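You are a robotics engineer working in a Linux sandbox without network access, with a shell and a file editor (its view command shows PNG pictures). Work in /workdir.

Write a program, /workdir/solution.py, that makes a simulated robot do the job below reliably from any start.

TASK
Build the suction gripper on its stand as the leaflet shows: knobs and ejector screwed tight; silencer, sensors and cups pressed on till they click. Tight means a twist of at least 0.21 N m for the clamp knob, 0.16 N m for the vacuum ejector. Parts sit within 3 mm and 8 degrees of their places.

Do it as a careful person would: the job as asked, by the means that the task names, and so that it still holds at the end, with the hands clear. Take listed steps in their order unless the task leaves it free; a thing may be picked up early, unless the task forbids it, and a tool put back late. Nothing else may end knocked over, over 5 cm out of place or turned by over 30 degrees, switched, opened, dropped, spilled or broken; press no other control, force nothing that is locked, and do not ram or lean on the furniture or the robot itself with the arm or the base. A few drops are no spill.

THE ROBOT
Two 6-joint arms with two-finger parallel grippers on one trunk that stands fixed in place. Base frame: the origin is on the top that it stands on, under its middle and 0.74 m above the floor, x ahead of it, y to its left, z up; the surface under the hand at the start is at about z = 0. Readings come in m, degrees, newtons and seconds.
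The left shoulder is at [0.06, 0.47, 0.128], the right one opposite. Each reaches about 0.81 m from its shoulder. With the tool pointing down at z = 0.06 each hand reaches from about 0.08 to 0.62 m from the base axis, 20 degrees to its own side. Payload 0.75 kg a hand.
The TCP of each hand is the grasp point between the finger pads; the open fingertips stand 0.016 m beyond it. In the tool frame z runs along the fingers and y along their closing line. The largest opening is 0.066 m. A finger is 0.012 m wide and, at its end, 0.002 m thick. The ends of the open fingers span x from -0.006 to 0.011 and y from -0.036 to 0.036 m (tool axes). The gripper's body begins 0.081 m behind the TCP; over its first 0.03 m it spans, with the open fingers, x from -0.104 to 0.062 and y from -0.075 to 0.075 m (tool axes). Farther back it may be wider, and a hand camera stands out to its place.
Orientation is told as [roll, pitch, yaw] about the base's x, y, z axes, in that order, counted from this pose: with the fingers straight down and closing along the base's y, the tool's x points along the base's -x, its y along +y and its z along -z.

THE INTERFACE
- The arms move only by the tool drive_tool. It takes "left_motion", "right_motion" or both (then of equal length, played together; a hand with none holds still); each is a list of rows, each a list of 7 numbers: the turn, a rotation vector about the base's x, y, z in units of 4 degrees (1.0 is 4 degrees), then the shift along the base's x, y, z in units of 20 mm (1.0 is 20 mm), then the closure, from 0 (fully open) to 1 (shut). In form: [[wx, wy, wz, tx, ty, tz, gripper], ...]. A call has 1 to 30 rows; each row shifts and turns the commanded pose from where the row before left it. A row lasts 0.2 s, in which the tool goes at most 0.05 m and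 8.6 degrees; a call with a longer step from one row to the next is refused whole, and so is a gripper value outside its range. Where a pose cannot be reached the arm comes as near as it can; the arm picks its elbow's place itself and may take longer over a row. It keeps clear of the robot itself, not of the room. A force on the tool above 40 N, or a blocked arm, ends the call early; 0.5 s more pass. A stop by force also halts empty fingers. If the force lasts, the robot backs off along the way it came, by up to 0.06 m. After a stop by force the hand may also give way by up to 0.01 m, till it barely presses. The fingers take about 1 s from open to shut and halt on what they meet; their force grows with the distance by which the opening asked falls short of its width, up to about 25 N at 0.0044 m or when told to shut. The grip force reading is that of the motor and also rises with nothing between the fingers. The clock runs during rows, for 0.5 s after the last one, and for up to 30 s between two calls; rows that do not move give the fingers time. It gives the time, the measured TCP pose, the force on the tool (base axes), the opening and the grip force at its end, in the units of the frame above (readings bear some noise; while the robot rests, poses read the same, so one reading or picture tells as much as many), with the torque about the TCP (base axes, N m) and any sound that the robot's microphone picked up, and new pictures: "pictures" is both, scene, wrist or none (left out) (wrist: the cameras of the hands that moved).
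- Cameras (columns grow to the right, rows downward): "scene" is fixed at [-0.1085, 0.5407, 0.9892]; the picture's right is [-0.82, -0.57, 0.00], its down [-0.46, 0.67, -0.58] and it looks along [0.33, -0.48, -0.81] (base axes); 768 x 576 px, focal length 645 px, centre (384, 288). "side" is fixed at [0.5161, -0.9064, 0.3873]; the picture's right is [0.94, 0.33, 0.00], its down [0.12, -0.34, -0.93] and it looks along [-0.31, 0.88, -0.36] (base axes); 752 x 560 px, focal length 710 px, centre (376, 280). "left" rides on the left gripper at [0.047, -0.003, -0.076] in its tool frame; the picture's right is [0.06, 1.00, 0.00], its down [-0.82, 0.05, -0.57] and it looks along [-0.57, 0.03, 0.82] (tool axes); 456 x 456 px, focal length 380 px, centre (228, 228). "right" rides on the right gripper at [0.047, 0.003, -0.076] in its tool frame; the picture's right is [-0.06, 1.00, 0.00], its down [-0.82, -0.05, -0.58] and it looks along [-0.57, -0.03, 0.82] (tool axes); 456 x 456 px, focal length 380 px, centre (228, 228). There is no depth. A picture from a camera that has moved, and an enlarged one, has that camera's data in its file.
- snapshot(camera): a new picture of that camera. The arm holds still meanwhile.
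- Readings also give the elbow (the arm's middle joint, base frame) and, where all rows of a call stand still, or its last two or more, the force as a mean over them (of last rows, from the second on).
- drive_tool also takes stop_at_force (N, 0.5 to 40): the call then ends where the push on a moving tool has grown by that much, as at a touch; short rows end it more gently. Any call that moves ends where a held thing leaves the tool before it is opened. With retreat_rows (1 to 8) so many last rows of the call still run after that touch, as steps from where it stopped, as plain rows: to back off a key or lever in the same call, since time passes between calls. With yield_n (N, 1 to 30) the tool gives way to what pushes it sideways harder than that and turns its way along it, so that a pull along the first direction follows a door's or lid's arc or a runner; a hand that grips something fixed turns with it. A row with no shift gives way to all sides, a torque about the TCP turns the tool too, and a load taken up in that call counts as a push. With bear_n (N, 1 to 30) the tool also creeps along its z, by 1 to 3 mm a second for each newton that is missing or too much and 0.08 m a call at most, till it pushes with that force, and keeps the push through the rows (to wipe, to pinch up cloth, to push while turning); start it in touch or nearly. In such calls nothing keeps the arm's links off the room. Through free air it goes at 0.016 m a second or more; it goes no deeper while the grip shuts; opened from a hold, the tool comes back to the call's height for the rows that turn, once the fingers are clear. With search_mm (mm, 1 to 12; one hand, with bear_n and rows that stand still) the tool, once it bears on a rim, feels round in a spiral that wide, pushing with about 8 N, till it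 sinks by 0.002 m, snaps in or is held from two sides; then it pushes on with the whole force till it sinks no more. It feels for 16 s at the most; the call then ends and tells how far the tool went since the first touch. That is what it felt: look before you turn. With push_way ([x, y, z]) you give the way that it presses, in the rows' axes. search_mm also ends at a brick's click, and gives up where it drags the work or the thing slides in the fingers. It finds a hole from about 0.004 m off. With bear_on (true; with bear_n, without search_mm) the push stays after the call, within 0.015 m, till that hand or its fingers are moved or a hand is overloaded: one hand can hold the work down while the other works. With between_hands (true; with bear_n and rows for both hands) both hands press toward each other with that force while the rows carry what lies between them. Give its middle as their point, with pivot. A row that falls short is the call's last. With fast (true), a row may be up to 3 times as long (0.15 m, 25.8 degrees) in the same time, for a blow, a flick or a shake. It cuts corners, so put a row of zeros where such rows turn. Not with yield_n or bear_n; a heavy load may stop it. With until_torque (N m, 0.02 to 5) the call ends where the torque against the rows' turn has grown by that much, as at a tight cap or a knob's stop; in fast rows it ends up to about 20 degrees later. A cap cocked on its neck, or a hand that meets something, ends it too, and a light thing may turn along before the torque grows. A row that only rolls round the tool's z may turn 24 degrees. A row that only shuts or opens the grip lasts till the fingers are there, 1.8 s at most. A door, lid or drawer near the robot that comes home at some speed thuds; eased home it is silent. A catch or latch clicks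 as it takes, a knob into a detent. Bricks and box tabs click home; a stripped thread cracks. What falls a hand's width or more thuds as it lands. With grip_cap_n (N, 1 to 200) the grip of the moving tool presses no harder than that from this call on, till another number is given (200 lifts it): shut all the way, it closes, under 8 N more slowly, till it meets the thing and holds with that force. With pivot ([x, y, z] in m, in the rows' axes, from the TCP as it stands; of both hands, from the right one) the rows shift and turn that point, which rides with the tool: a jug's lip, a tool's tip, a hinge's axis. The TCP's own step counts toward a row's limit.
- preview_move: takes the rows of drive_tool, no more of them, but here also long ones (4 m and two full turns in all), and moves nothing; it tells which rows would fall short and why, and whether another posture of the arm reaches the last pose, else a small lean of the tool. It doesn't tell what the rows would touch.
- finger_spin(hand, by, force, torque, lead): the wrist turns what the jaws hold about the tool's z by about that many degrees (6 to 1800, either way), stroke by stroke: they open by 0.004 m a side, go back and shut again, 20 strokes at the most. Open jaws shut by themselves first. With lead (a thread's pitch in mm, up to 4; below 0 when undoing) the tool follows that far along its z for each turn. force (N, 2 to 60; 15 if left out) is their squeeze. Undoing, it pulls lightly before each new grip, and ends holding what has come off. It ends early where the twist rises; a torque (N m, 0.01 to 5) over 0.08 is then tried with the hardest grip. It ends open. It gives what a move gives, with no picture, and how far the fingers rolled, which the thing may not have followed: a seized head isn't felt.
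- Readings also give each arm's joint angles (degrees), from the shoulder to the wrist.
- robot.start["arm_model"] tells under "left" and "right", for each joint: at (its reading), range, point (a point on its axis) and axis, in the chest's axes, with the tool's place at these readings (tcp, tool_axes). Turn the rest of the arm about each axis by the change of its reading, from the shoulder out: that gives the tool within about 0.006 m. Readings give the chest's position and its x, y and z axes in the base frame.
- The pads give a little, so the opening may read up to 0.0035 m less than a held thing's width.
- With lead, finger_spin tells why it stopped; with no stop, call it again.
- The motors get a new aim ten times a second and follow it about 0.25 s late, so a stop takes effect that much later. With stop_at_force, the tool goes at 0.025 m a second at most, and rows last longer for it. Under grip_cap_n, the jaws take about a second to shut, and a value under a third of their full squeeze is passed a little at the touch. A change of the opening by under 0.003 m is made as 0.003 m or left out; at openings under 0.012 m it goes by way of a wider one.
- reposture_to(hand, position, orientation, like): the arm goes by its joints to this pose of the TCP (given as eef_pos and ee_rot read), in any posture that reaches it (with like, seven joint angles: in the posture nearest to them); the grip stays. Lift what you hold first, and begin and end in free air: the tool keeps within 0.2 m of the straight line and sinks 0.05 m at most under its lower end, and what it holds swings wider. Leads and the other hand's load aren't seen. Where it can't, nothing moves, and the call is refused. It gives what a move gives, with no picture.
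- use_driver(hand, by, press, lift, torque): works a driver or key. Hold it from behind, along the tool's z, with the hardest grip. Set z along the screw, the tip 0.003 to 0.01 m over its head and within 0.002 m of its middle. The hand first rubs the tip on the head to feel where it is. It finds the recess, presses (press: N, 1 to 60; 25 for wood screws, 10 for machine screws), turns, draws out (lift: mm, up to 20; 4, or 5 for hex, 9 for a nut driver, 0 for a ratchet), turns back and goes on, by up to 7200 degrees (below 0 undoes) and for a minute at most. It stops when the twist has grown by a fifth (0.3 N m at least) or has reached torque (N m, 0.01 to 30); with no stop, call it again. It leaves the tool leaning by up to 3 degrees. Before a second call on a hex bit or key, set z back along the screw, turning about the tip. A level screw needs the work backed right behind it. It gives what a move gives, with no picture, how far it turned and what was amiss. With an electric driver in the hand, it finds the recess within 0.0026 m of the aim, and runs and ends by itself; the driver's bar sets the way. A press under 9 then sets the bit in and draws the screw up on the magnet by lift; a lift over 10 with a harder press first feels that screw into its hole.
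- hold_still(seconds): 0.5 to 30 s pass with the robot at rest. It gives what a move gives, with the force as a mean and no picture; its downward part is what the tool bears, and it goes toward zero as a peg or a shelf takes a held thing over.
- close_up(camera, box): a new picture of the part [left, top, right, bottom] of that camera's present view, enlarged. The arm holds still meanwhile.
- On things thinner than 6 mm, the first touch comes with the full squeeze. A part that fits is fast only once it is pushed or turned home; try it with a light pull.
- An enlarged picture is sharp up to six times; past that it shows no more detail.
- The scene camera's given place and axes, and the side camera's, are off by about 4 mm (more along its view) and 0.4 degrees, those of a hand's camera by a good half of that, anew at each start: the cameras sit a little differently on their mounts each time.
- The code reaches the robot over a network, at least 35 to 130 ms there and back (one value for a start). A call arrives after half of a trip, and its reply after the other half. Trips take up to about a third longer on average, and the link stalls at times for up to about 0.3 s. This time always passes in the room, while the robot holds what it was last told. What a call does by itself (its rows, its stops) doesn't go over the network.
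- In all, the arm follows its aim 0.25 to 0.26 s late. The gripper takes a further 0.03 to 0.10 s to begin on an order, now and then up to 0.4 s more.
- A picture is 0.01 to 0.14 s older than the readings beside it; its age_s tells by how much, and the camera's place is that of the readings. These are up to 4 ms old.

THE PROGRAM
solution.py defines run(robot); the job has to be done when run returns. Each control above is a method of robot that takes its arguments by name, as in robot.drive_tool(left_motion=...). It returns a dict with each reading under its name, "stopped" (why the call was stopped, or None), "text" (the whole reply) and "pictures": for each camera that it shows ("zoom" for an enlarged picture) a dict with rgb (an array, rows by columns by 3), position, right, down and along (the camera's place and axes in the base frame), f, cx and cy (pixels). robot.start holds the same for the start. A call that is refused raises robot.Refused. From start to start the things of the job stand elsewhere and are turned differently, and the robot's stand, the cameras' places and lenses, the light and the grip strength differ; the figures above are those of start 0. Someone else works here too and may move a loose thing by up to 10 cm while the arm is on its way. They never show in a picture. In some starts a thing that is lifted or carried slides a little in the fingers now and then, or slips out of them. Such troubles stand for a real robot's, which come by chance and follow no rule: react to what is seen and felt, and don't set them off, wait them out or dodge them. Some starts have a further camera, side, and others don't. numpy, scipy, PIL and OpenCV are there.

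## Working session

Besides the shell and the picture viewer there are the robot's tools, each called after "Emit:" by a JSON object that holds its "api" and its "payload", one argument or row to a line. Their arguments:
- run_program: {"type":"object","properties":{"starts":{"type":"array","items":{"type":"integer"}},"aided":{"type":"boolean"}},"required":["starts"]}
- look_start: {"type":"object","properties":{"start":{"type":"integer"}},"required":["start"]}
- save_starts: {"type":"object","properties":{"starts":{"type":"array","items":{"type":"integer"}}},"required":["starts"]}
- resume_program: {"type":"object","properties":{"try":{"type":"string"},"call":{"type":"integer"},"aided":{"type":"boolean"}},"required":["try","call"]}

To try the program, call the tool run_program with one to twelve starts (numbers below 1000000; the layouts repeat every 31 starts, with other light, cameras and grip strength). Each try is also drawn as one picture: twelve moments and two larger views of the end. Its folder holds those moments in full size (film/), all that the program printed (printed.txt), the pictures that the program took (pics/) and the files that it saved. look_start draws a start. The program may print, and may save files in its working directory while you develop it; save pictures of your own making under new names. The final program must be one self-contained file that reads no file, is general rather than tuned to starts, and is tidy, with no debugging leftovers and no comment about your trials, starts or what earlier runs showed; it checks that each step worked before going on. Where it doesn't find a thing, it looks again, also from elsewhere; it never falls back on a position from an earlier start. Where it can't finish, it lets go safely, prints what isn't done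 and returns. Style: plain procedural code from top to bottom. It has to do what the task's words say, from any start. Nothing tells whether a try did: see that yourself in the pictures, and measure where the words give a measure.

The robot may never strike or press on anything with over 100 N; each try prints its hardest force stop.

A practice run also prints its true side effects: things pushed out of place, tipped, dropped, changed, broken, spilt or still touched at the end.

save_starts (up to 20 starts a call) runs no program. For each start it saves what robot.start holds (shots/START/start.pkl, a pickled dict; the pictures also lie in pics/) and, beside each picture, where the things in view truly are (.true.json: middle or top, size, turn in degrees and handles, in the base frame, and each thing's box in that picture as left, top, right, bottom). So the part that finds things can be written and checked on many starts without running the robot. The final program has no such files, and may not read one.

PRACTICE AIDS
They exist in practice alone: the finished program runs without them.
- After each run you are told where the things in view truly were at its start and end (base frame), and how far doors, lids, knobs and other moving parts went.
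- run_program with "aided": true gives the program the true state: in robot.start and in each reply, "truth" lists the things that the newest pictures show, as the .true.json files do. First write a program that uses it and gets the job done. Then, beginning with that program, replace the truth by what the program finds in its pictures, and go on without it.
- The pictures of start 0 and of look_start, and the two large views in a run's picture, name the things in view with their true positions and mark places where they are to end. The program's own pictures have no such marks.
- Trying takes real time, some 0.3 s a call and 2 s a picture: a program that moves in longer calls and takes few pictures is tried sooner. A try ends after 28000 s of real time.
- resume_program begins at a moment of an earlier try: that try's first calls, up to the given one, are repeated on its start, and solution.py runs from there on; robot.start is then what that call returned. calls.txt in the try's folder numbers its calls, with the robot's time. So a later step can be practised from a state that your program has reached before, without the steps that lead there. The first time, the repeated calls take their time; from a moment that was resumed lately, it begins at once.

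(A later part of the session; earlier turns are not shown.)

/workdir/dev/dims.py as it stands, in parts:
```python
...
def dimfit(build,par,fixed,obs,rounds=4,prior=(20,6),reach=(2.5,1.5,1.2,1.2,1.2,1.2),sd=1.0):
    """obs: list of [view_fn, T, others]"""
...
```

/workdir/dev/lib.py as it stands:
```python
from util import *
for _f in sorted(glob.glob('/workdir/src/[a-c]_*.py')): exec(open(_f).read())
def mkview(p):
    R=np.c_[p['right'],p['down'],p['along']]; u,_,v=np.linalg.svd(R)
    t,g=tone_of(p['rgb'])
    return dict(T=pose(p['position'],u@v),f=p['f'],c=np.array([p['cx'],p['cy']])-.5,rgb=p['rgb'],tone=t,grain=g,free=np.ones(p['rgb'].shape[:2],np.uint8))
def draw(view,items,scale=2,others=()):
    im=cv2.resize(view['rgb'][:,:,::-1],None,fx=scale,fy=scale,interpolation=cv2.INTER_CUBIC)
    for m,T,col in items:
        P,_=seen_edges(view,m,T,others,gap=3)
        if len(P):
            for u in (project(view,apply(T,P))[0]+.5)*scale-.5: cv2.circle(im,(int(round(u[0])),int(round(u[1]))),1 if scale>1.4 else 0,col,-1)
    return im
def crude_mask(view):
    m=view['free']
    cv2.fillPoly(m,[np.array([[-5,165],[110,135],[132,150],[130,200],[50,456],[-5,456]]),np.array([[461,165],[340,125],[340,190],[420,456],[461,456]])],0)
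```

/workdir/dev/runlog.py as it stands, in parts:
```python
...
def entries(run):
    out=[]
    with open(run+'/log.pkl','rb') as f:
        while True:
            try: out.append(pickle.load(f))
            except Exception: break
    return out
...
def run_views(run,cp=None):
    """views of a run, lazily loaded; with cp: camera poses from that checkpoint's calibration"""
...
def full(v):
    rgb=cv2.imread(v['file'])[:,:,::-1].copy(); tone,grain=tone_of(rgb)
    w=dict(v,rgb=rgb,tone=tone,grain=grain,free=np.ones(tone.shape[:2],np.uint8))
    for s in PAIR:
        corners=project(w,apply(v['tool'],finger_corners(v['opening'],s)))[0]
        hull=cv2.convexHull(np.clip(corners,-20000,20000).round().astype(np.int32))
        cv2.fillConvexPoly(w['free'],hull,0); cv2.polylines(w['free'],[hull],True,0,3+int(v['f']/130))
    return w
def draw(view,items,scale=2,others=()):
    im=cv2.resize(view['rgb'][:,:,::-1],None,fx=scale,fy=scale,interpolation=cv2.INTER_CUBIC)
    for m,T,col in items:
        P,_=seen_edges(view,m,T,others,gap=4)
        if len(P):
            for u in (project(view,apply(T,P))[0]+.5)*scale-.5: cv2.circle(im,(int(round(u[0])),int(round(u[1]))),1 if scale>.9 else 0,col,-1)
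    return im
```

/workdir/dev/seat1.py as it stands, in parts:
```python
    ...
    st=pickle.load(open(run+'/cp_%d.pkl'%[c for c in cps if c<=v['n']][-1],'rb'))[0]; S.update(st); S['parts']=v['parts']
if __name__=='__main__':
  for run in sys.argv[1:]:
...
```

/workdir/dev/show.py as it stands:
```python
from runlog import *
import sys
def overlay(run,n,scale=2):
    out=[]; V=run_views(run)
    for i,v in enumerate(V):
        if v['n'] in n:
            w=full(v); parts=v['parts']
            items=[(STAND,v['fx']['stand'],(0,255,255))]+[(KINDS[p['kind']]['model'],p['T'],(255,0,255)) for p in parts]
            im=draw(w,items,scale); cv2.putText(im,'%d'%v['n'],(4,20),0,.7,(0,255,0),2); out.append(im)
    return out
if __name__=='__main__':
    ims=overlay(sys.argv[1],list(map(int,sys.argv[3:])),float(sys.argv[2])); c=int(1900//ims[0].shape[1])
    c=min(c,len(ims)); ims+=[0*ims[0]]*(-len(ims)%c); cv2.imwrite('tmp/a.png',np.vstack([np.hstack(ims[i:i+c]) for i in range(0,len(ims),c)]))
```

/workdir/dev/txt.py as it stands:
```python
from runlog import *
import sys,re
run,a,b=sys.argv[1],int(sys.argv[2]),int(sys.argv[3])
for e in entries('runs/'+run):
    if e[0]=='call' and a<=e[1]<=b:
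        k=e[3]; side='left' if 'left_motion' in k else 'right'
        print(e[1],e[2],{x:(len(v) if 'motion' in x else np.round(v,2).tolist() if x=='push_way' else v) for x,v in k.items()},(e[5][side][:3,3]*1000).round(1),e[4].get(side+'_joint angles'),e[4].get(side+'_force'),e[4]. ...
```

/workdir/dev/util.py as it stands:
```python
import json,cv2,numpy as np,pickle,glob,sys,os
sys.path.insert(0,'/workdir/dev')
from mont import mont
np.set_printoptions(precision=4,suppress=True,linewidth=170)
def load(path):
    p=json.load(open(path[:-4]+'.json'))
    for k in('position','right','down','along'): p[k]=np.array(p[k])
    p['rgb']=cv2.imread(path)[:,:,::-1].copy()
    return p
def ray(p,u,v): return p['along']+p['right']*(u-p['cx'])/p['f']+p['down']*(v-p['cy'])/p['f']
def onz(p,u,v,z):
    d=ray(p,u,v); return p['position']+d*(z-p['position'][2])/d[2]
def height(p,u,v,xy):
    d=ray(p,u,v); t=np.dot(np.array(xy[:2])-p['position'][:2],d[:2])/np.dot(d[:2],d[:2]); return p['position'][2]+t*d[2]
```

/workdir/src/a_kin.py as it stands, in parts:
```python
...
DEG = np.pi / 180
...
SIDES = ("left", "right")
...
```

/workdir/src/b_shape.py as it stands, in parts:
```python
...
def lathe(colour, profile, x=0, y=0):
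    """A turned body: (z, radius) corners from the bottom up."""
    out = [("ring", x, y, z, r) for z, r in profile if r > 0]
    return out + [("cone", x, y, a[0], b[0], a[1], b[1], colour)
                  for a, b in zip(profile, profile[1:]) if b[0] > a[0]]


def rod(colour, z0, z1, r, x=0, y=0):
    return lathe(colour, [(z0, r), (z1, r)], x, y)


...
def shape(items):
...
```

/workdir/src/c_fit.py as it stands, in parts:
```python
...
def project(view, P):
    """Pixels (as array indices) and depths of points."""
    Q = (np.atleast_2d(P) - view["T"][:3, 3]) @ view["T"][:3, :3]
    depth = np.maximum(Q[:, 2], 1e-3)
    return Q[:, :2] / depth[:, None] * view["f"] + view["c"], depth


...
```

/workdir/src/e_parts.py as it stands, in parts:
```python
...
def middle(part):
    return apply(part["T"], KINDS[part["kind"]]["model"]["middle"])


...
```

View /workdir/tmp/a.png

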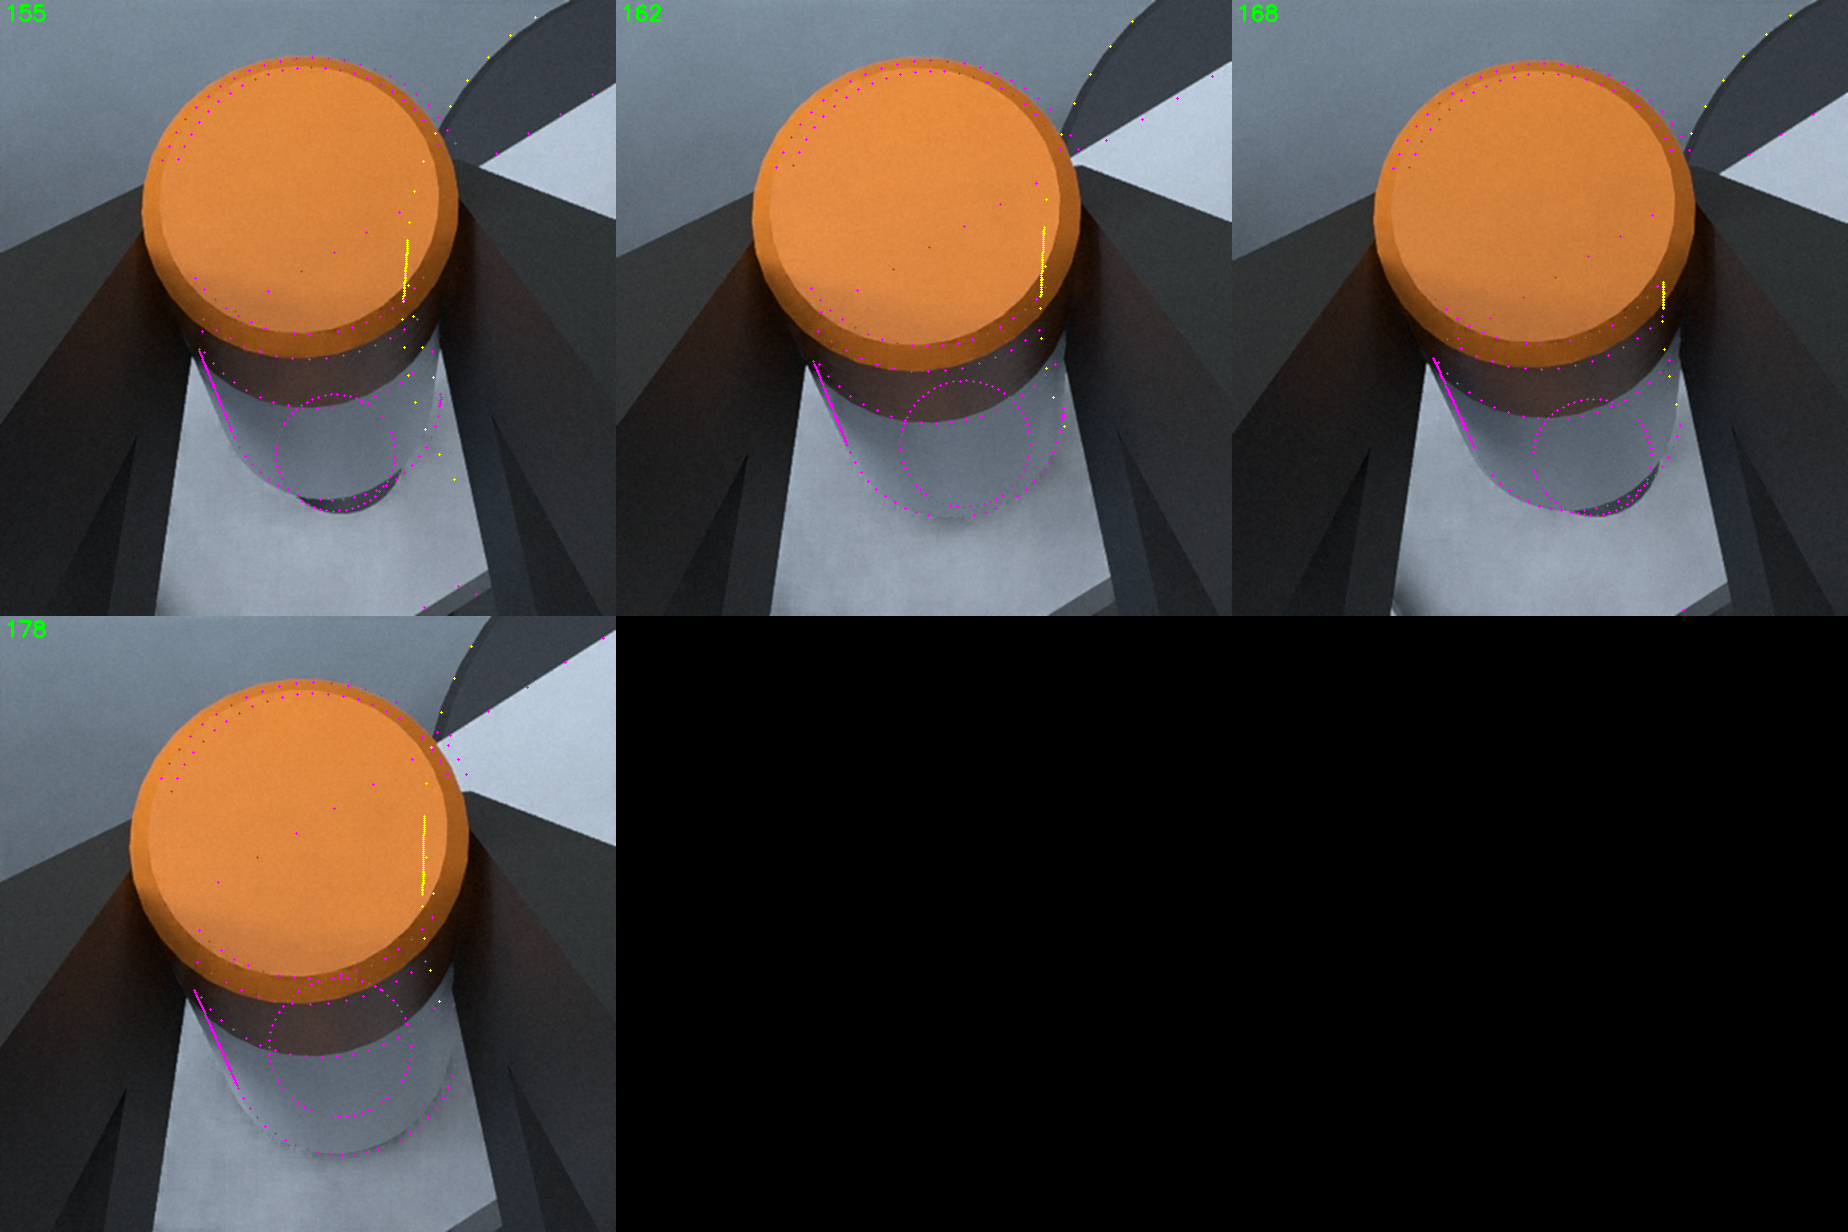

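```bash
cd /workdir && cat > dev/an9.py <<'EOF'
from runlog import *
import sys
np.set_printoptions(precision=2,suppress=True,linewidth=170)
for run in sys.argv[1:]:
    E=entries('../runs/'+run if not run.startswith('/') else run)
    calls={e[1]:e for e in E if e[0]=='call'}
    for side in SIDES:
        rows=[]
        prev=None
        for e in E:
            if e[0]!='follow' or e[2]!=side: continue
            _,n,_,path,qf,held=e
            c=calls[n][4]
            if np.linalg.norm(c[side+'_force'])>11: prev=qf; continue
            if prev is not None:
                full_=np.vstack([prev,path]); d=np.diff(full_,axis=0)
                lead=np.zeros(6); last=np.zeros(6)
                # monotonic tail length
                for j in range(6):
                    s=np.sign(d[-1,j]); k=len(d)-1; t=0
                    while k>=0 and np.sign(d[k,j])==s: t+=d[k,j]; k-=1
                    last[j]=t
                rows.append((last/DEG,(qf-path[-1])/DEG))
            prev=qf
        L=np.array([r[0] for r in rows]); R=np.array([r[1] for r in rows]); out=[]
        for j in range(6):
            m=abs(L[:,j])>(0.6 if j in(1,2) else 0.4)
            if m.sum()<6: out.append('-'); continue
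            A=np.c_[np.sign(L[m,j]),np.ones(m.sum())]; x=np.linalg.lstsq(A,R[m,j],rcond=None)[0]; r=R[m,j]-A@x
            out.append('%5.2f %5.2f s%.2f'%(x[0],x[1],1.5*np.median(abs(r))))
        print(run[-8:],side[0],len(rows),' | '.join(out))
EOF
cd dev && python3 an9.py 018_start{0,1,2,4,6,8,10,12}
```

```text
8_start0 l 9 -0.06  0.00 s0.21 |  0.10  0.05 s0.28 |  0.32 -0.12 s0.44 | -0.13  0.03 s0.18 |  0.30  0.06 s0.49 | -0.05 -0.04 s0.33
8_start0 r 32  0.03  0.06 s0.21 | -0.10  0.04 s0.33 | -0.07  0.07 s0.34 | -0.15 -0.00 s0.08 | -0.02 -0.05 s0.37 | -0.10  0.08 s0.31
8_start1 l 13 -0.09 -0.04 s0.11 | -0.22 -0.01 s0.33 | -0.05  0.11 s0.40 | -0.08  0.06 s0.28 |  0.21 -0.08 s0.30 | -0.18 -0.07 s0.26
8_start1 r 67 -0.02 -0.04 s0.15 | -0.03 -0.01 s0.27 | -0.10  0.02 s0.37 | -0.03 -0.00 s0.19 | -0.10 -0.01 s0.31 |  0.05 -0.05 s0.27
8_start2 l 23 -0.16  0.12 s0.33 |  0.16  0.00 s0.29 | -0.09 -0.02 s0.88 | -0.13 -0.01 s0.19 | -0.05  0.04 s0.42 |  0.08  0.10 s0.40
8_start2 r 55 -0.02  0.02 s0.43 | -0.06  0.03 s0.49 | -0.19 -0.02 s0.60 |  0.01  0.12 s0.18 | -0.04  0.00 s0.43 | -0.02 -0.02 s0.42
8_start4 l 165 -0.09 -0.04 s0.26 |  0.02  0.03 s0.22 | -0.03 -0.02 s0.29 | -0.04 -0.01 s0.25 | -0.06  0.00 s0.27 |  0.09  0.04 s0.30
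8_start4 r 139  0.08 -0.02 s0.37 | -0.14  0.03 s0.35 | -0.24  0.09 s0.45 | -0.07 -0.02 s0.26 | -0.07  0.01 s0.26 |  0.04 -0.04 s0.35
8_start6 l 150 -0.06 -0.04 s0.20 | -0.04  0.03 s0.28 | -0.19  0.04 s0.40 | -0.09 -0.00 s0.27 | -0.07 -0.03 s0.31 |  0.06 -0.06 s0.35
8_start6 r 265 -0.03  0.01 s0.13 | -0.07  0.04 s0.30 | -0.06 -0.01 s0.32 | -0.08 -0.06 s0.24 | -0.10 -0.00 s0.32 | -0.01  0.05 s0.26
8_start8 l 93 -0.00 -0.00 s0.13 | -0.07  0.08 s0.35 |  0.01 -0.04 s0.42 |  0.03 -0.06 s0.27 | -0.06  0.01 s0.31 |  0.04  0.04 s0.29
8_start8 r 196 -0.04 -0.02 s0.22 | -0.03  0.02 s0.31 | -0.11 -0.01 s0.37 | -0.10  0.00 s0.22 | -0.10 -0.00 s0.29 | -0.10  0.03 s0.32
_start10 l 10  0.04  0.05 s0.12 | -0.01  0.07 s0.30 |  0.26 -0.11 s0.44 | -0.14 -0.12 s0.11 |  0.05  0.08 s0.31 |  0.07  0.02 s0.18
_start10 r 66 -0.07 -0.05 s0.24 | -0.07  0.03 s0.40 |  0.02 -0.06 s0.39 | -0.16  0.04 s0.19 |  0.14  0.13 s0.27 |  0.04 -0.02 s0.38
_start12 l 124 -0.08 -0.01 s0.23 |  0.04  0.07 s0.31 |  0.17 -0.24 s0.53 | -0.02 -0.04 s0.18 |  0.01  0.08 s0.36 |  0.13  0.04 s0.30
_start12 r 317 -0.03  0.01 s0.13 | -0.01  0.06 s0.27 | -0.19  0.01 s0.36 | -0.14  0.02 s0.24 | -0.04  0.04 s0.32 | -0.05 -0.02 s0.27
```

```bash
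cd /workdir && cat > dev/an10.py <<'EOF'
from runlog import *
import sys
np.set_printoptions(precision=2,suppress=True,linewidth=200,formatter={'float':lambda x:'%5.2f'%x})
run='../runs/'+sys.argv[1]; n0,n1=int(sys.argv[2]),int(sys.argv[3])
E=entries(run); calls={e[1]:e for e in E if e[0]=='call'}; prev=None
for e in E:
    if e[0]!='follow': continue
    _,n,side,path,qf,held=e
    if n0<=n<=n1:
        c=calls[n]; rows=np.array(c[3][side+'_motion'])
        print(n,len(rows),'want',(path[-1]-prev)/DEG,'got',(qf-prev)/DEG,'lead before',c[6][side],'cmd mm',rows[:,3:6].sum(0)*20,'q',(qf/DEG).round()[:5].astype(int))
    prev=qf
EOF
cd dev && python3 an10.py 018_start12 155 175; python3 an10.py 018_start12 393 414;  cat an8.py | head -40
```

```text
156 1 want [ 0.09 -0.11  0.50  0.14 -0.43  0.52] got [-0.02  0.03  0.67  0.15 -0.59  0.35] lead before [-0.57  1.00  1.00  1.00 -1.00  1.00] cmd mm [-0.97  0.48 -0.55] q [ 77  49  48 -44  97]
157 1 want [ 0.12 -0.18  0.20 -0.01 -0.15  0.31] got [ 0.01 -0.06  0.56  0.22 -0.45  0.46] lead before [ 0.63  0.57  1.00  1.00 -1.00  1.00] cmd mm [-0.99  0.59  2.45] q [ 77  49  48 -43  96]
158 1 want [-0.00  0.06  0.18  0.02 -0.17  0.16] got [-0.03 -0.08  0.18  0.06 -0.22  0.06] lead before [ 1.00 -0.00  1.00  0.97 -1.00  1.00] cmd mm [ 0.15 -0.09 -3.28] q [ 77  49  48 -43  96]
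159 2 want [-0.00  0.21  0.59  0.05 -0.58  0.55] got [ 0.11 -0.11  0.38 -0.32 -0.18  0.42] lead before [ 1.00  0.33  1.00  0.46 -1.00  1.00] cmd mm [ 0.05 -0.01 -7.65] q [ 77  49  49 -44  96]
160 4 want [ 0.02  0.59  0.59  0.17 -0.79  0.77] got [ 0.17 -0.10  0.45 -0.50 -0.44  0.48] lead before [ 0.99  0.79  1.00  0.65 -1.00  1.00] cmd mm [-0.49  0.67 -8.96] q [ 77  49  49 -44  95]
163 2 want [ 0.01 -0.64 -2.26 -0.22  2.08 -2.03] got [-0.14  0.05 -1.51  0.73  1.47 -1.46] lead before [ 1.00  1.00  1.00  1.00 -1.00  1.00] cmd mm [-0.12  0.61 31.28] q [ 77  49  48 -43  97]
164 2 want [-0.04 -0.44 -3.19 -0.51  2.44 -1.19] got [-0.01  0.04 -3.00 -0.31  2.34 -1.11] lead before [ 1.00 -1.00 -1.00  0.19  1.00 -1.00] cmd mm [ 1.23 -0.44 19.95] q [ 77  49  45 -44  99]
166 2 want [ 0.01 -0.11  1.61 -0.04 -1.43  1.41] got [ 0.02 -0.15  1.22  0.01 -1.24  1.24] lead before [ 0.65 -1.00 -1.00 -1.00  1.00 -1.00] cmd mm [ 0.38 -0.18 -11.49] q [ 77  49  46 -44  98]
167 4 want [-0.01  0.23  1.19  0.04 -0.89  0.86] got [-0.02  0.08  1.16 -0.03 -1.00  0.90] lead before [ 0.64 -1.00  1.00 -1.00 -1.00  1.00] cmd mm [ 0.16 -0.24 -10.84] q [ 77  49  47 -44  97]
169 2 want [ 0.00  0.14  0.50  0.12 -0.25  0.23] got [-0.01 -0.12  1.42  0.07 -0.79  0.82] lead before [ 0.74 -0.49  1.00  0.05 -1.00  1.00] cmd mm [-0.35 -0.43 -5.59] q [ 77  49  48 -44  96]
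170 1 want [ 0.01  0.36 -0.82  0.08  0.42 -0.41] got [-0.02  0.38 -1.51 -0.01  0.72 -0.92] lead before [ 0.86 -0.18  1.00  1.00 -1.00  1.00] cmd mm [ 0.08  2.11 -0.97] q [ 77  49  47 -44  97]
171 2 want [ 0.04 -0.12  0.97  0.08 -0.51  0.54] got [ 0.01 -0.11  1.49  0.08 -0.83  0.88] lead before [ 1.00  0.61 -1.00  1.00  0.44 -0.38] cmd mm [-0.67 -2.11 -4.91] q [ 77  49  48 -44  96]
172 1 want [ 0.02  0.04 -0.60  0.00  0.38 -0.33] got [ 0.01  0.08 -0.95 -0.05  0.66 -0.67] lead before [ 1.00  0.35  1.00  0.95 -1.00  1.00] cmd mm [ 0.07  1.63  4.30] q [ 77  49  47 -44  97]
173 3 want [-0.00  0.23  0.72  0.07 -0.69  0.66] got [-0.05  0.17  0.41  0.05 -0.61  0.73] lead before [ 1.00  0.44 -0.72  1.00  0.29 -0.12] cmd mm [-0.08 -1.08 -11.44] q [ 77  49  48 -44  96]
174 3 want [ 0.05  0.21  0.76  0.12 -0.51  0.54] got [ 0.23 -0.13  0.75 -0.64 -0.23  0.52] lead before [ 1.00  0.94  1.00  1.00 -1.00  1.00] cmd mm [-0.54 -0.35 -5.77] q [ 77  49  49 -44  96]
175 4 want [-0.18  0.43  0.60  0.78 -0.85  0.42] got [-0.03 -0.09  0.16  0.05 -0.20  0.05] lead before [ 1.00  1.00  1.00  1.00 -1.00  1.00] cmd mm [ 0.24 -0.19 -8.06] q [ 77  49  49 -44  96]
394 1 want [-0.02 -0.21  0.78  0.07 -0.63  0.49] got [-0.00  0.02  0.42  0.13 -0.57  0.17] lead before [-1.00  1.00  1.00  1.00 -1.00  1.00] cmd mm [ 0.01 -0.83 -0.22] q [ 73  38  68 -39  97]
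395 1 want [ 0.01 -0.23  0.67 -0.10 -0.39  0.39] got [ 0.01  0.02  1.09  0.02 -0.81  0.49] lead before [-1.00  0.21  1.00  1.00 -1.00  1.00] cmd mm [ 0.01 -0.80  1.51] q [ 73  38  69 -39  97]
396 2 want [ 0.02 -0.29 -0.24 -0.16  0.24 -0.11] got [-0.02 -0.03  0.06 -0.00 -0.03  0.01] lead before [-0.97 -0.66  1.00 -0.84 -1.00  1.00] cmd mm [ 0.31  0.76  5.60] q [ 73  38  69 -39  97]
397 2 want [ 0.04 -0.26 -0.30 -0.15  0.27 -0.12] got [ 0.03 -0.30  0.15 -0.16 -0.07  0.04] lead before [-0.61 -1.00 -0.60 -1.00  1.00 -0.12] cmd mm [ 0.17  0.84  3.24] q [ 73  38  69 -39  97]
398 1 want [ 0.02  0.28  0.01  0.03 -0.25  0.22] got [-0.03  0.04 -0.07 -0.01 -0.14  0.24] lead before [-0.42 -1.00 -1.00 -1.00  1.00 -1.00] cmd mm [ 0.16  0.99 -6.52] q [ 73  38  69 -39  96]
399 3 want [-0.00  0.42  0.52  0.06 -0.74  0.60] got [ 0.22  0.01  0.21 -0.46 -0.26  0.49] lead before [ 0.06 -0.02 -0.76 -0.38  0.15 -0.25] cmd mm [-0.27 -1.54 -12.85] q [ 73  38  69 -40  96]
400 4 want [-0.17  0.75  0.54  0.56 -0.80  0.21] got [ 0.04  0.01  0.07 -0.12 -0.03  0.26] lead before [ 0.05  1.00  0.74 -0.16 -1.00  1.00] cmd mm [-0.25 -0.91 -9.38] q [ 73  38  69 -40  96]
403 2 want [ 0.01 -1.09 -1.62 -0.22  2.09 -1.74] got [-0.22 -0.16 -0.82  0.77  1.30 -1.63] lead before [-1.00  1.00  1.00  1.00 -1.00  1.00] cmd mm [ 0.13  1.64 33.15] q [ 73  38  68 -39  97]
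404 2 want [ 0.04 -1.39 -1.73 -0.57  1.94 -1.47] got [-0.01 -1.67 -1.14 -0.16  1.67 -1.42] lead before [-0.98 -1.00 -1.00  0.21  1.00 -1.00] cmd mm [ 0.82 -0.37 20.10] q [ 73  36  67 -39  99]
406 2 want [ 0.12  1.09  0.56 -0.30 -1.14  1.27] got [-0.01  0.56  0.53 -0.28 -1.48  1.49] lead before [-0.40 -1.00 -1.00 -1.00  1.00 -1.00] cmd mm [ 0.26  1.23 -24.53] q [ 73  37  68 -39  98]
407 5 want [ 0.11  0.93  0.50  0.08 -0.29  0.39] got [-0.01  0.99  0.51 -0.21 -0.43  0.86] lead before [ 1.00  1.00  0.60 -1.00 -1.00  1.00] cmd mm [-1.06 -0.93 -9.76] q [ 73  38  68 -40  97]
409 1 want [ 0.05  0.24 -0.10  0.46  0.12 -0.21] got [-0.04  0.51  0.01  0.35  0.12 -0.21] lead before [ 1.00  1.00  1.00 -0.72 -1.00  1.00] cmd mm [-1.43  0.40 -2.18] q [ 73  38  68 -39  97]
410 1 want [ 0.08 -0.15 -0.03  0.15 -0.14  0.17] got [ 0.05 -0.06  0.18  0.13 -0.10  0.06] lead before [ 1.00  1.00  0.37  0.97 -0.61  0.29] cmd mm [-0.38  1.01  1.90] q [ 73  38  69 -39  97]
411 1 want [ 0.03 -0.07 -0.14  0.01 -0.12  0.14] got [ 0.01 -0.01 -0.03  0.05 -0.24  0.00] lead before [ 1.00  0.55  0.28  1.00 -1.00  1.00] cmd mm [ 0.22  1.24  1.84] q [ 73  38  69 -39  97]
412 2 want [-0.00  0.22  0.29  0.04 -0.39  0.32] got [-0.03  0.03 -0.06  0.17 -0.23  0.21] lead before [ 1.00  0.31 -0.45  0.57 -1.00  1.00] cmd mm [-0.32 -1.10 -7.38] q [ 73  38  68 -39  97]
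413 3 want [ 0.05  0.43  0.71 -0.13 -0.67  0.70] got [ 0.11  0.15  0.30 -0.41 -0.09  0.34] lead before [ 1.00  1.00  1.00  0.71 -1.00  1.00] cmd mm [ 0.06 -0.46 -5.86] q [ 73  38  69 -39  97]
414 4 want [-0.00  0.61  0.73  0.09 -1.04  0.85] got [ 0.09  0.02  0.12 -0.31 -0.19  0.17] lead before [ 1.00  1.00  1.00  0.23 -1.00  1.00] cmd mm [ 0.12  0.21 -7.88] q [ 73  38  69 -40  96]
from runlog import *
from scipy.optimize import minimize
np.set_printoptions(precision=3,suppress=True,linewidth=200)
segs=[]
for k in (4,0):
    o=pickle.load(open('runs/009_start%d/steps.pkl'%k,'rb'))
    for h in (o[:36],o[36:]): segs.append((np.array([c for c,_ in h])/DEG,np.array([qs[0][1] for _,qs in h])/DEG,np.array([qs[2][1] for _,qs in h])/DEG))
R=[]
for j in range(6):
    best=[]
    for s in np.arange(0,1.2,.025):
      for soft in (0,.03,.06,.1,.15,.25):
        res=[]
        for C,Q,Q2 in segs:
            b=None
            for x0 in np.linspace(-s,s,5):
                x=C[0,j]+x0; X=[]
                for c in C[:,j]:
                    x=np.clip(x+soft*(c-x),c-s,c+s); X.append(x)
                r=Q[:,j]-X; r-=r.mean()
                if b is None or r.std()<b.std(): b=r
            res.append(b)
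        best.append((np.std(res),s,soft,np.concatenate(res)))
    b=min(best,key=lambda b:b[0]); R.append(b[3]); r=b[3]
    print(j,'sd %.3f slack %.3f soft %.2f'%b[:3],'lag1 corr %.2f lag2 %.2f lag4 %.2f'%tuple(np.corrcoef(r[k:],r[:-k])[0,1] for k in (1,2,4)),'hold drift sd %.3f'%np.std([Q2[:,j]-Q[:,j] for C,Q,Q2 in segs]))
print(np.corrcoef(R))
# zero-row calls
for run in glob.glob('runs/008_*'):
    from an6 import moves
    for m in moves(run):
        if abs(m['rows'][:,:6]).max()==0: print(m['n'],((read_angles(m['side'],m['B'])-read_angles(m['side'],m['A']))/DEG).round(2),((m['B']-m['A'])[:3,3]*1000).round(1))
```

```bash
cd /workdir && cat dev/dims.py dev/parts4.py; grep -h "examine sensor" runs/018_start{0,4,6,8,12}/notes.txt | cut -c1-110 | head -8; grep -c . runs/018_start4/notes.txt; grep "examine sensor" runs/018_start4/notes.txt | cut -c1-100
```

```text
from lib import *
def dimfit(build,par,fixed,obs,rounds=4,prior=(20,6),reach=(2.5,1.5,1.2,1.2,1.2,1.2),sd=1.0):
    """obs: list of [view_fn, T, others]"""
    par=dict(par); names=[k for k in par if k not in fixed]; p0=np.array([par[k] for k in names],float)
    for it in range(rounds):
        M=build(par); Ms=[build({**par,k:par[k]+1e-3}) for k in names]
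        A=np.eye(len(names))/sd**2; b=-(np.array([par[k] for k in names])-p0)/sd**2; ag=[]
        for o in obs:
            v=o[0](); pr=belief(o[1][:3,3],*prior); oth=o[2] if len(o)>2 else ()
            o[1],a,_,_=fit([v],M,o[1],pr,oth,reaches=(reach[it],reach[it])); T=o[1]; ag.append(a)
            eye=apply(inv(T),v['T'][:3,3]); step=3*np.linalg.norm(eye)/v['f']
            P,al=outline(M,eye,step); Q=[outline(m,eye,step)[0] for m in Ms]
            if any(q.shape!=P.shape for q in Q): continue
            k=in_sight(v,project(v,apply(T,P))[0])&~hidden(M,eye,P)
            for other,place in oth:
                back=inv(place); k&=~hidden(other,apply(back,v['T'][:3,3]),apply(back@T,P),.7*MM)
            if k.sum()<10: continue
            px,n=edge_normals(v,T,P[k],al[k]); off,st=find_edges(v,px,n,reach[it])
            w=st/(1+(off/(.7*reach[it]))**2)**2
            Jp=np.array([((project(v,apply(T,q[k]))[0]-px)*n).sum(1)/1e-3 for q in Q]).T
            Jx=np.array([((project(v,apply(nudged(T,T[:3,3],1e-6*e),P[k]))[0]-px)*n).sum(1)/1e-6 for e in np.eye(6)]).T
            Hx=Jx.T@(Jx*w[:,None])+pr[1]; B=Jp.T@(Jx*w[:,None]); K=B@np.linalg.inv(Hx)
            A+=Jp.T@(Jp*w[:,None])-K@B.T; b+=Jp.T@(w*off)-K@(Jx.T@(w*off))
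        d=np.linalg.solve(A,b)
        for k,x in zip(names,d): par[k]=float(par[k]+x)
    s=np.sqrt(np.diag(np.linalg.inv(A)))
    print('agree %.2f'%np.mean(ag),', '.join('%s=%.2f%s'%(k,par[k],'?' if e>.15 else '') for k,e in zip(names,s)))
    return par
from parts1 import *
BP=dict(hx=89,hy=120,top=14,sx=80,sy=110,sr=4.5,zs=14.8,dx=64.5,hr=6,r1=3,r2=4,r3=4.2,r4=3,z1=20,z2=21,z3=21,z4=20,dy=60,b=0.0)
def board(p):
    it=block('wood',0,p['top'],p['hx'],p['hy'])+[('ring',s*p['sx'],t*p['sy'],p['zs'],p['sr']) for s in(1,-1) for t in(1,-1)]
    for k in(-1.5,-.5,.5,1.5):
        it+=rod('steel',p['top'],p['z1'],p['r1'],-p['dx'],k*p['dy'])+rod('steel',p['top'],p['z2'],p['r2'],0,k*p['dy'])
        it+=[('ring',p['dx'],k*p['dy'],p['top'],p['hr'])] if k<0 else rod('steel',p['top'],p['z3' if k>1 else 'z4'],p['r3' if k>1 else 'r4'],p['dx'],k*p['dy'])
    return shape(it)
obs=[]
for V,ns,cp in((V1,(39,40,41,42),'runs/006_start1/cp_70.pkl'),(V7,(37,38,39,40),'runs/006_start7/cp_71.pkl')):
    st=pickle.load(open(cp,'rb'))[0]
    for v in vs(V,ns):
        w=full(v); obs.append([lambda w=w:w,fit([w],board(BP),st['tray'],belief(st['tray'][:3,3],3,1))[0]])
p=dims.dimfit(board,BP,['dy','b'],obs,rounds=6,prior=(3,1),reach=(4,3,2,1.5,1.2,1.2))
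mont([draw(o[0](),[(board(p),o[1],(0,0,255))],1.5) for o in obs[:4]],2,'tmp/m1.png')
print([round(o[1][2,3]*1000,1) for o in obs])
  27   76.6 examine sensor [139.07, -21.65, 7.93] 89.737 merit 0.929 agree 0.903 moved [0.88, -0.12, 0.47]
 144  285.3 examine sensor [393.63, -45.74, 8.52] 90.084 merit 0.928 agree 0.904 moved [0.18, -1.71, 1.04]
 280  452.5 examine sensor [456.46, -100.65, 8.41] 89.955 merit 0.905 agree 0.875 moved [-1.25, -0.79, 0.85]
 299  483.8 examine sensor [427.77, -141.63, 7.57] 90.086 merit 0.451 agree 0.825 moved [-0.48, 0.22, -0.4]
 158  327.7 examine sensor [452.61, -166.8, 8.18] 89.807 merit 0.69 agree 0.492 moved [-9.92, -37.86, 0.79]
 161  338.9 examine sensor [360.88, -60.25, 7.89] 90.128 merit 0.461 agree 0.885 moved [0.53, -0.19, 0.38]
 174  364.1 examine sensor [461.27, -128.72, 8.14] 90.066 merit 0.952 agree 0.92 moved [8.66, 38.07, -0.05]
 176  368.1 examine sensor [452.75, -166.71, 8.23] 89.792 merit 0.742 agree 0.547 moved [-8.52, -37.99, 0.09]
340
 144  285.3 examine sensor [393.63, -45.74, 8.52] 90.084 merit 0.928 agree 0.904 moved [0.18, -1.71,
 280  452.5 examine sensor [456.46, -100.65, 8.41] 89.955 merit 0.905 agree 0.875 moved [-1.25, -0.7
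 299  483.8 examine sensor [427.77, -141.63, 7.57] 90.086 merit 0.451 agree 0.825 moved [-0.48, 0.22
```

```bash
cd /workdir && cat > dev/dims2.py <<'EOF'
from runlog import *
import sys
src=open('dims.py').read().replace('from lib import *','')
exec(src)
def zooms(kind):
    obs=[]
    for run in sorted(glob.glob('../runs/018_start*'))+sorted(glob.glob('../runs/016_start*'))+sorted(glob.glob('../runs/012_start*')):
        L=[l for l in open(run+'/notes.txt') if ' examine '+kind in l]
        ns=[int(l.split()[0]) for l in L if float(l.split('agree')[1].split()[0])>.75]
        if not ns: continue
        V={v['n']:v for v in run_views(run)}; seen=[]
        for n in ns:
            v=V.get(n)
            if not v or v['f']<500: continue
            later=[w for k,w in V.items() if k>n]
            if not later: continue
            ps=[p for p in later[0]['parts'] if p['kind']==kind]
            if not ps: continue
            p=min(ps,key=lambda p:np.linalg.norm(project(v,middle(p))[0]-228))
            if any(np.linalg.norm(middle(p)-s)<.02 for s in seen): continue
            seen.append(middle(p)); w=full(v)
            obs.append([lambda w=w:w,p['T']])
    return obs
if __name__=='__main__':
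  obs=zooms('sensor'); print(len(obs))
  def sensor(p): return shape(lathe("brass", [(0, p['r0']), (p['z0'], p['r1']), (p['z1'], p['r1'])]) + rod("steel", p['z1'], p['z2'], p['r2'])
        + lathe("orange", [(p['z2'], p['r3']), (p['z3'], p['r3']), (p['L'], p['r4'])]))
  p=dimfit(sensor,dict(r0=3.7,z0=1.3,r1=5,z1=11,r2=8,z2=41,r3=8,z3=52,L=53,r4=7),['L'],obs,rounds=5,prior=(3,3),reach=(4,3,2,1.5,1.2,1.2))
  ims=[draw(o[0](),[(sensor(p),o[1],(255,0,255))],1.3) for o in obs[:6]]
  cv2.imwrite('../tmp/a.png',np.vstack([np.hstack(ims[:3]),np.hstack(ims[3:6])]))
EOF
cd dev && python3 dims2.py
```

```text
32
agree 0.91 r0=3.62, z0=1.29, r1=5.00, z1=10.96, r2=8.02, z2=40.96, r3=8.00, z3=51.97, r4=6.99
```

```bash
cd /workdir && n=$(grep -n "spring does not go" runs/018_start12/notes.txt | head -1 | cut -d: -f1); sed -n "$((n-52)),$((n))p" runs/018_start12/notes.txt | grep -vE " at | seat " | cut -c1-120; echo; sed -n '/=== STEP 0/,/=== STEP 1/p' runs/018_start8/notes.txt | cut -c1-230 | head -24
```

```text
 208  333.9 feel spring agree 0.629 shift [0.19, -0.06, -0.4] turn [-0.35, 0.7, 0.11]
 211  336.4 feel spring agree 0.609 shift [-0.14, -0.09, -0.02] turn [0.13, -0.59, -0.07]
 216  340.8 lower 32.0 [-0.17, -0.98, 33.62] [1.1, 1.9, -1.1]
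 217  342.2 lower 24.375 [0.6, 1.12, 28.11] [3.2, 5.8, 2.0]
 218  343.6 lower 16.75 [0.18, 1.81, 27.77] [2.5, 5.5, 9.1]
 220  343.6 feel spring agree 0.594 shift [0.09, 0.03, 0.0] turn [0.06, 0.21, -0.01]
 220  343.6 seen 0.483 28.174 1.417
 223  345.9 feel spring agree 0.599 shift [0.09, 0.04, -0.16] turn [-0.23, 0.44, 0.09]
 226  347.8 feel spring agree 0.612 shift [-0.25, -0.05, 0.44] turn [0.26, -0.34, -0.1]
 229  351.2 lower 32.0 [1.26, 1.58, 36.0] [-1.5, -2.8, 2.1]
 230  352.6 lower 24.375 [0.66, 2.07, 34.78] [-0.3, -0.3, 9.7]
 232  352.6 feel spring agree 0.619 shift [0.04, 0.0, -0.09] turn [-0.08, 0.09, 0.03]
 232  352.6 seen 1.413 35.003 1.326
 235  354.8 feel spring agree 0.61 shift [0.07, 0.05, 0.12] turn [-0.16, 0.51, 0.07]
 238  357.2 feel spring agree 0.606 shift [-0.12, -0.09, -0.21] turn [0.11, -0.5, -0.07]
 243  362.3 lower 32.0 [-0.0, 1.25, 34.86] [1.4, 2.3, 5.6]
 244  363.9 lower 24.375 [-0.44, 1.32, 28.36] [1.2, 3.1, 10.8]
 246  363.9 feel spring agree 0.6 shift [-0.08, 0.08, 0.58] turn [-0.05, 0.64, 0.04]
 246  363.9 seen 0.899 28.153 0.354
 249  366.1 feel spring agree 0.598 shift [0.27, 0.06, -0.46] turn [0.01, -0.14, 0.01]
 252  368.7 feel spring agree 0.599 shift [-0.01, -0.16, -0.45] turn [-0.08, -0.7, -0.02]
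 257  373.2 lower 32.0 [-0.37, -0.27, 30.85] [4.7, 8.7, 0.9]
 258  374.4 lower 24.375 [-0.27, -0.14, 28.13] [4.8, 7.0, 5.6]
 259  375.8 lower 16.75 [0.23, 1.78, 28.11] [1.3, 3.2, 10.8]
 261  375.8 feel spring agree 0.585 shift [-0.03, 0.05, 0.3] turn [0.07, 0.45, -0.01]
 261  375.8 seen 1.213 27.827 0.81
 262  377.0 TROUBLE the spring does not go on its seat

  34  104.0 === STEP 0 spine cpu 7.914 MB 116
  37  111.1 examine silencer [444.59, -511.16, 8.76] 89.344 merit 0.848 agree 0.777 moved [-1.66, 0.26, 0.16]
  37  111.1 plan spine left 15 0.008 1.81 False
  39  117.6 examine spine [170.37, 331.9, 24.32] 0.326 merit 0.721 agree 0.914 moved [0.54, 0.91, 1.37]
  40  119.1 closer 0.802 [-0.06, -0.0, -0.13] (np.float64(0.4883720930232558), np.float64(0.8571428571428571))
  43  121.7 grasp miss [0.24, 0.31, 0.13] [0.1, -0.1, 3.8]
  44  122.8 gripped 29.5 33.3 [0.76, 0.35, 0.53]
  45  124.2 feel spine agree 0.701 shift [0.11, 0.16, 0.32] turn [-0.26, -10.31, -0.01]
  46  125.7 STOPPED drive_tool stopped in row 5 (left hand): the force on the tool passed its limit at 40 N (the readings are from after the stop); the commanded pose is now the measured one
  46  125.7 TROUBLE the left arm was stopped: stopped in row 5 (left hand): the force on the tool passed its limit at 40 N (the readings are from after the stop); the commanded pose is now the measured one
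  46  125.7 checkpoint
  48  129.1 feel spine agree 0.462 shift [2.23, -0.12, 2.99] turn [-0.28, -0.24, -0.29]
  51  133.0 down [-1.25, 1.15, -7.09] [-5.3, 11.3, 29.3]
  53  135.9 checkpoint
  53  135.9 plan spine left -15 0.008 1.74 False
  54  138.8 examine spine [252.76, 138.6, 23.88] 0.271 merit 0.691 agree 0.882 moved [2.76, -1.4, 0.88]
  55  140.6 closer 0.828 [0.15, -0.05, -0.37] (np.float64(0.48936170212765956), np.float64(0.9130434782608695))
  61  145.8 grasp miss [0.46, 0.03, 0.93] [0.3, -1.2, -1.0]
  62  147.0 gripped 29.5 33.0 [0.56, 0.13, 0.83]
  63  148.3 feel spine agree 0.797 shift [-0.01, 0.15, 0.19] turn [0.02, -0.37, 0.02]
  64  152.7 feel spine agree 0.768 shift [0.11, -0.04, -0.03] turn [0.26, 0.05, -0.07]
  64  152.7 seat 0.977 107 [-0.37, 0.24, 0.01] [0.03, -0.06, 0.08]
  66  155.1 feel spine agree 0.768 shift [0.02, 0.0, -0.03] turn [-0.06, 0.03, 0.02]
  66  155.1 seat 0.948 106 [-0.33, 0.32, -0.05] [0.07, 0.03, 0.07]
```

```bash
cd /workdir && python3 dev/show.py runs/018_start8 1.3 39 40 45 48 53 && cp tmp/a.png tmp/b.png && python3 dev/show.py runs/018_start12 1.3 211 220 226 232 252 261; python3 dev/txt.py 018_start8 44 46 | cut -c1-400
```

```text
44 drive_tool {'left_motion': 1} [174.9 329.3  19.4] [45.9, -6.8, 0.0, 144.2, 5.1, 56.8, 20.1] [-2.4, 2.4, 7.8] 0.0295 
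45 drive_tool {'left_motion': 4, 'pictures': 'wrist'} [175.7 328.6  48.7] [45.9, -12.1, 0.0, 142.0, 4.6, 63.6, 21.1] [1.8, -1.1, -10.5] 0.0297 
46 drive_tool {'left_motion': 22, 'pictures': 'wrist'} [176.  325.5  98.8] [46.6, -16.4, 0.0, 134.9, 4.0, 77.2, 24.7] [4.1, -3.2, -5.3] 0.0295 stops so far: 1, the hardest at 40 N | stopped in row 5 (left hand): the force on the tool passed its limit at 40 N (the readings are from after the stop); the commanded pose is now the measured one
```

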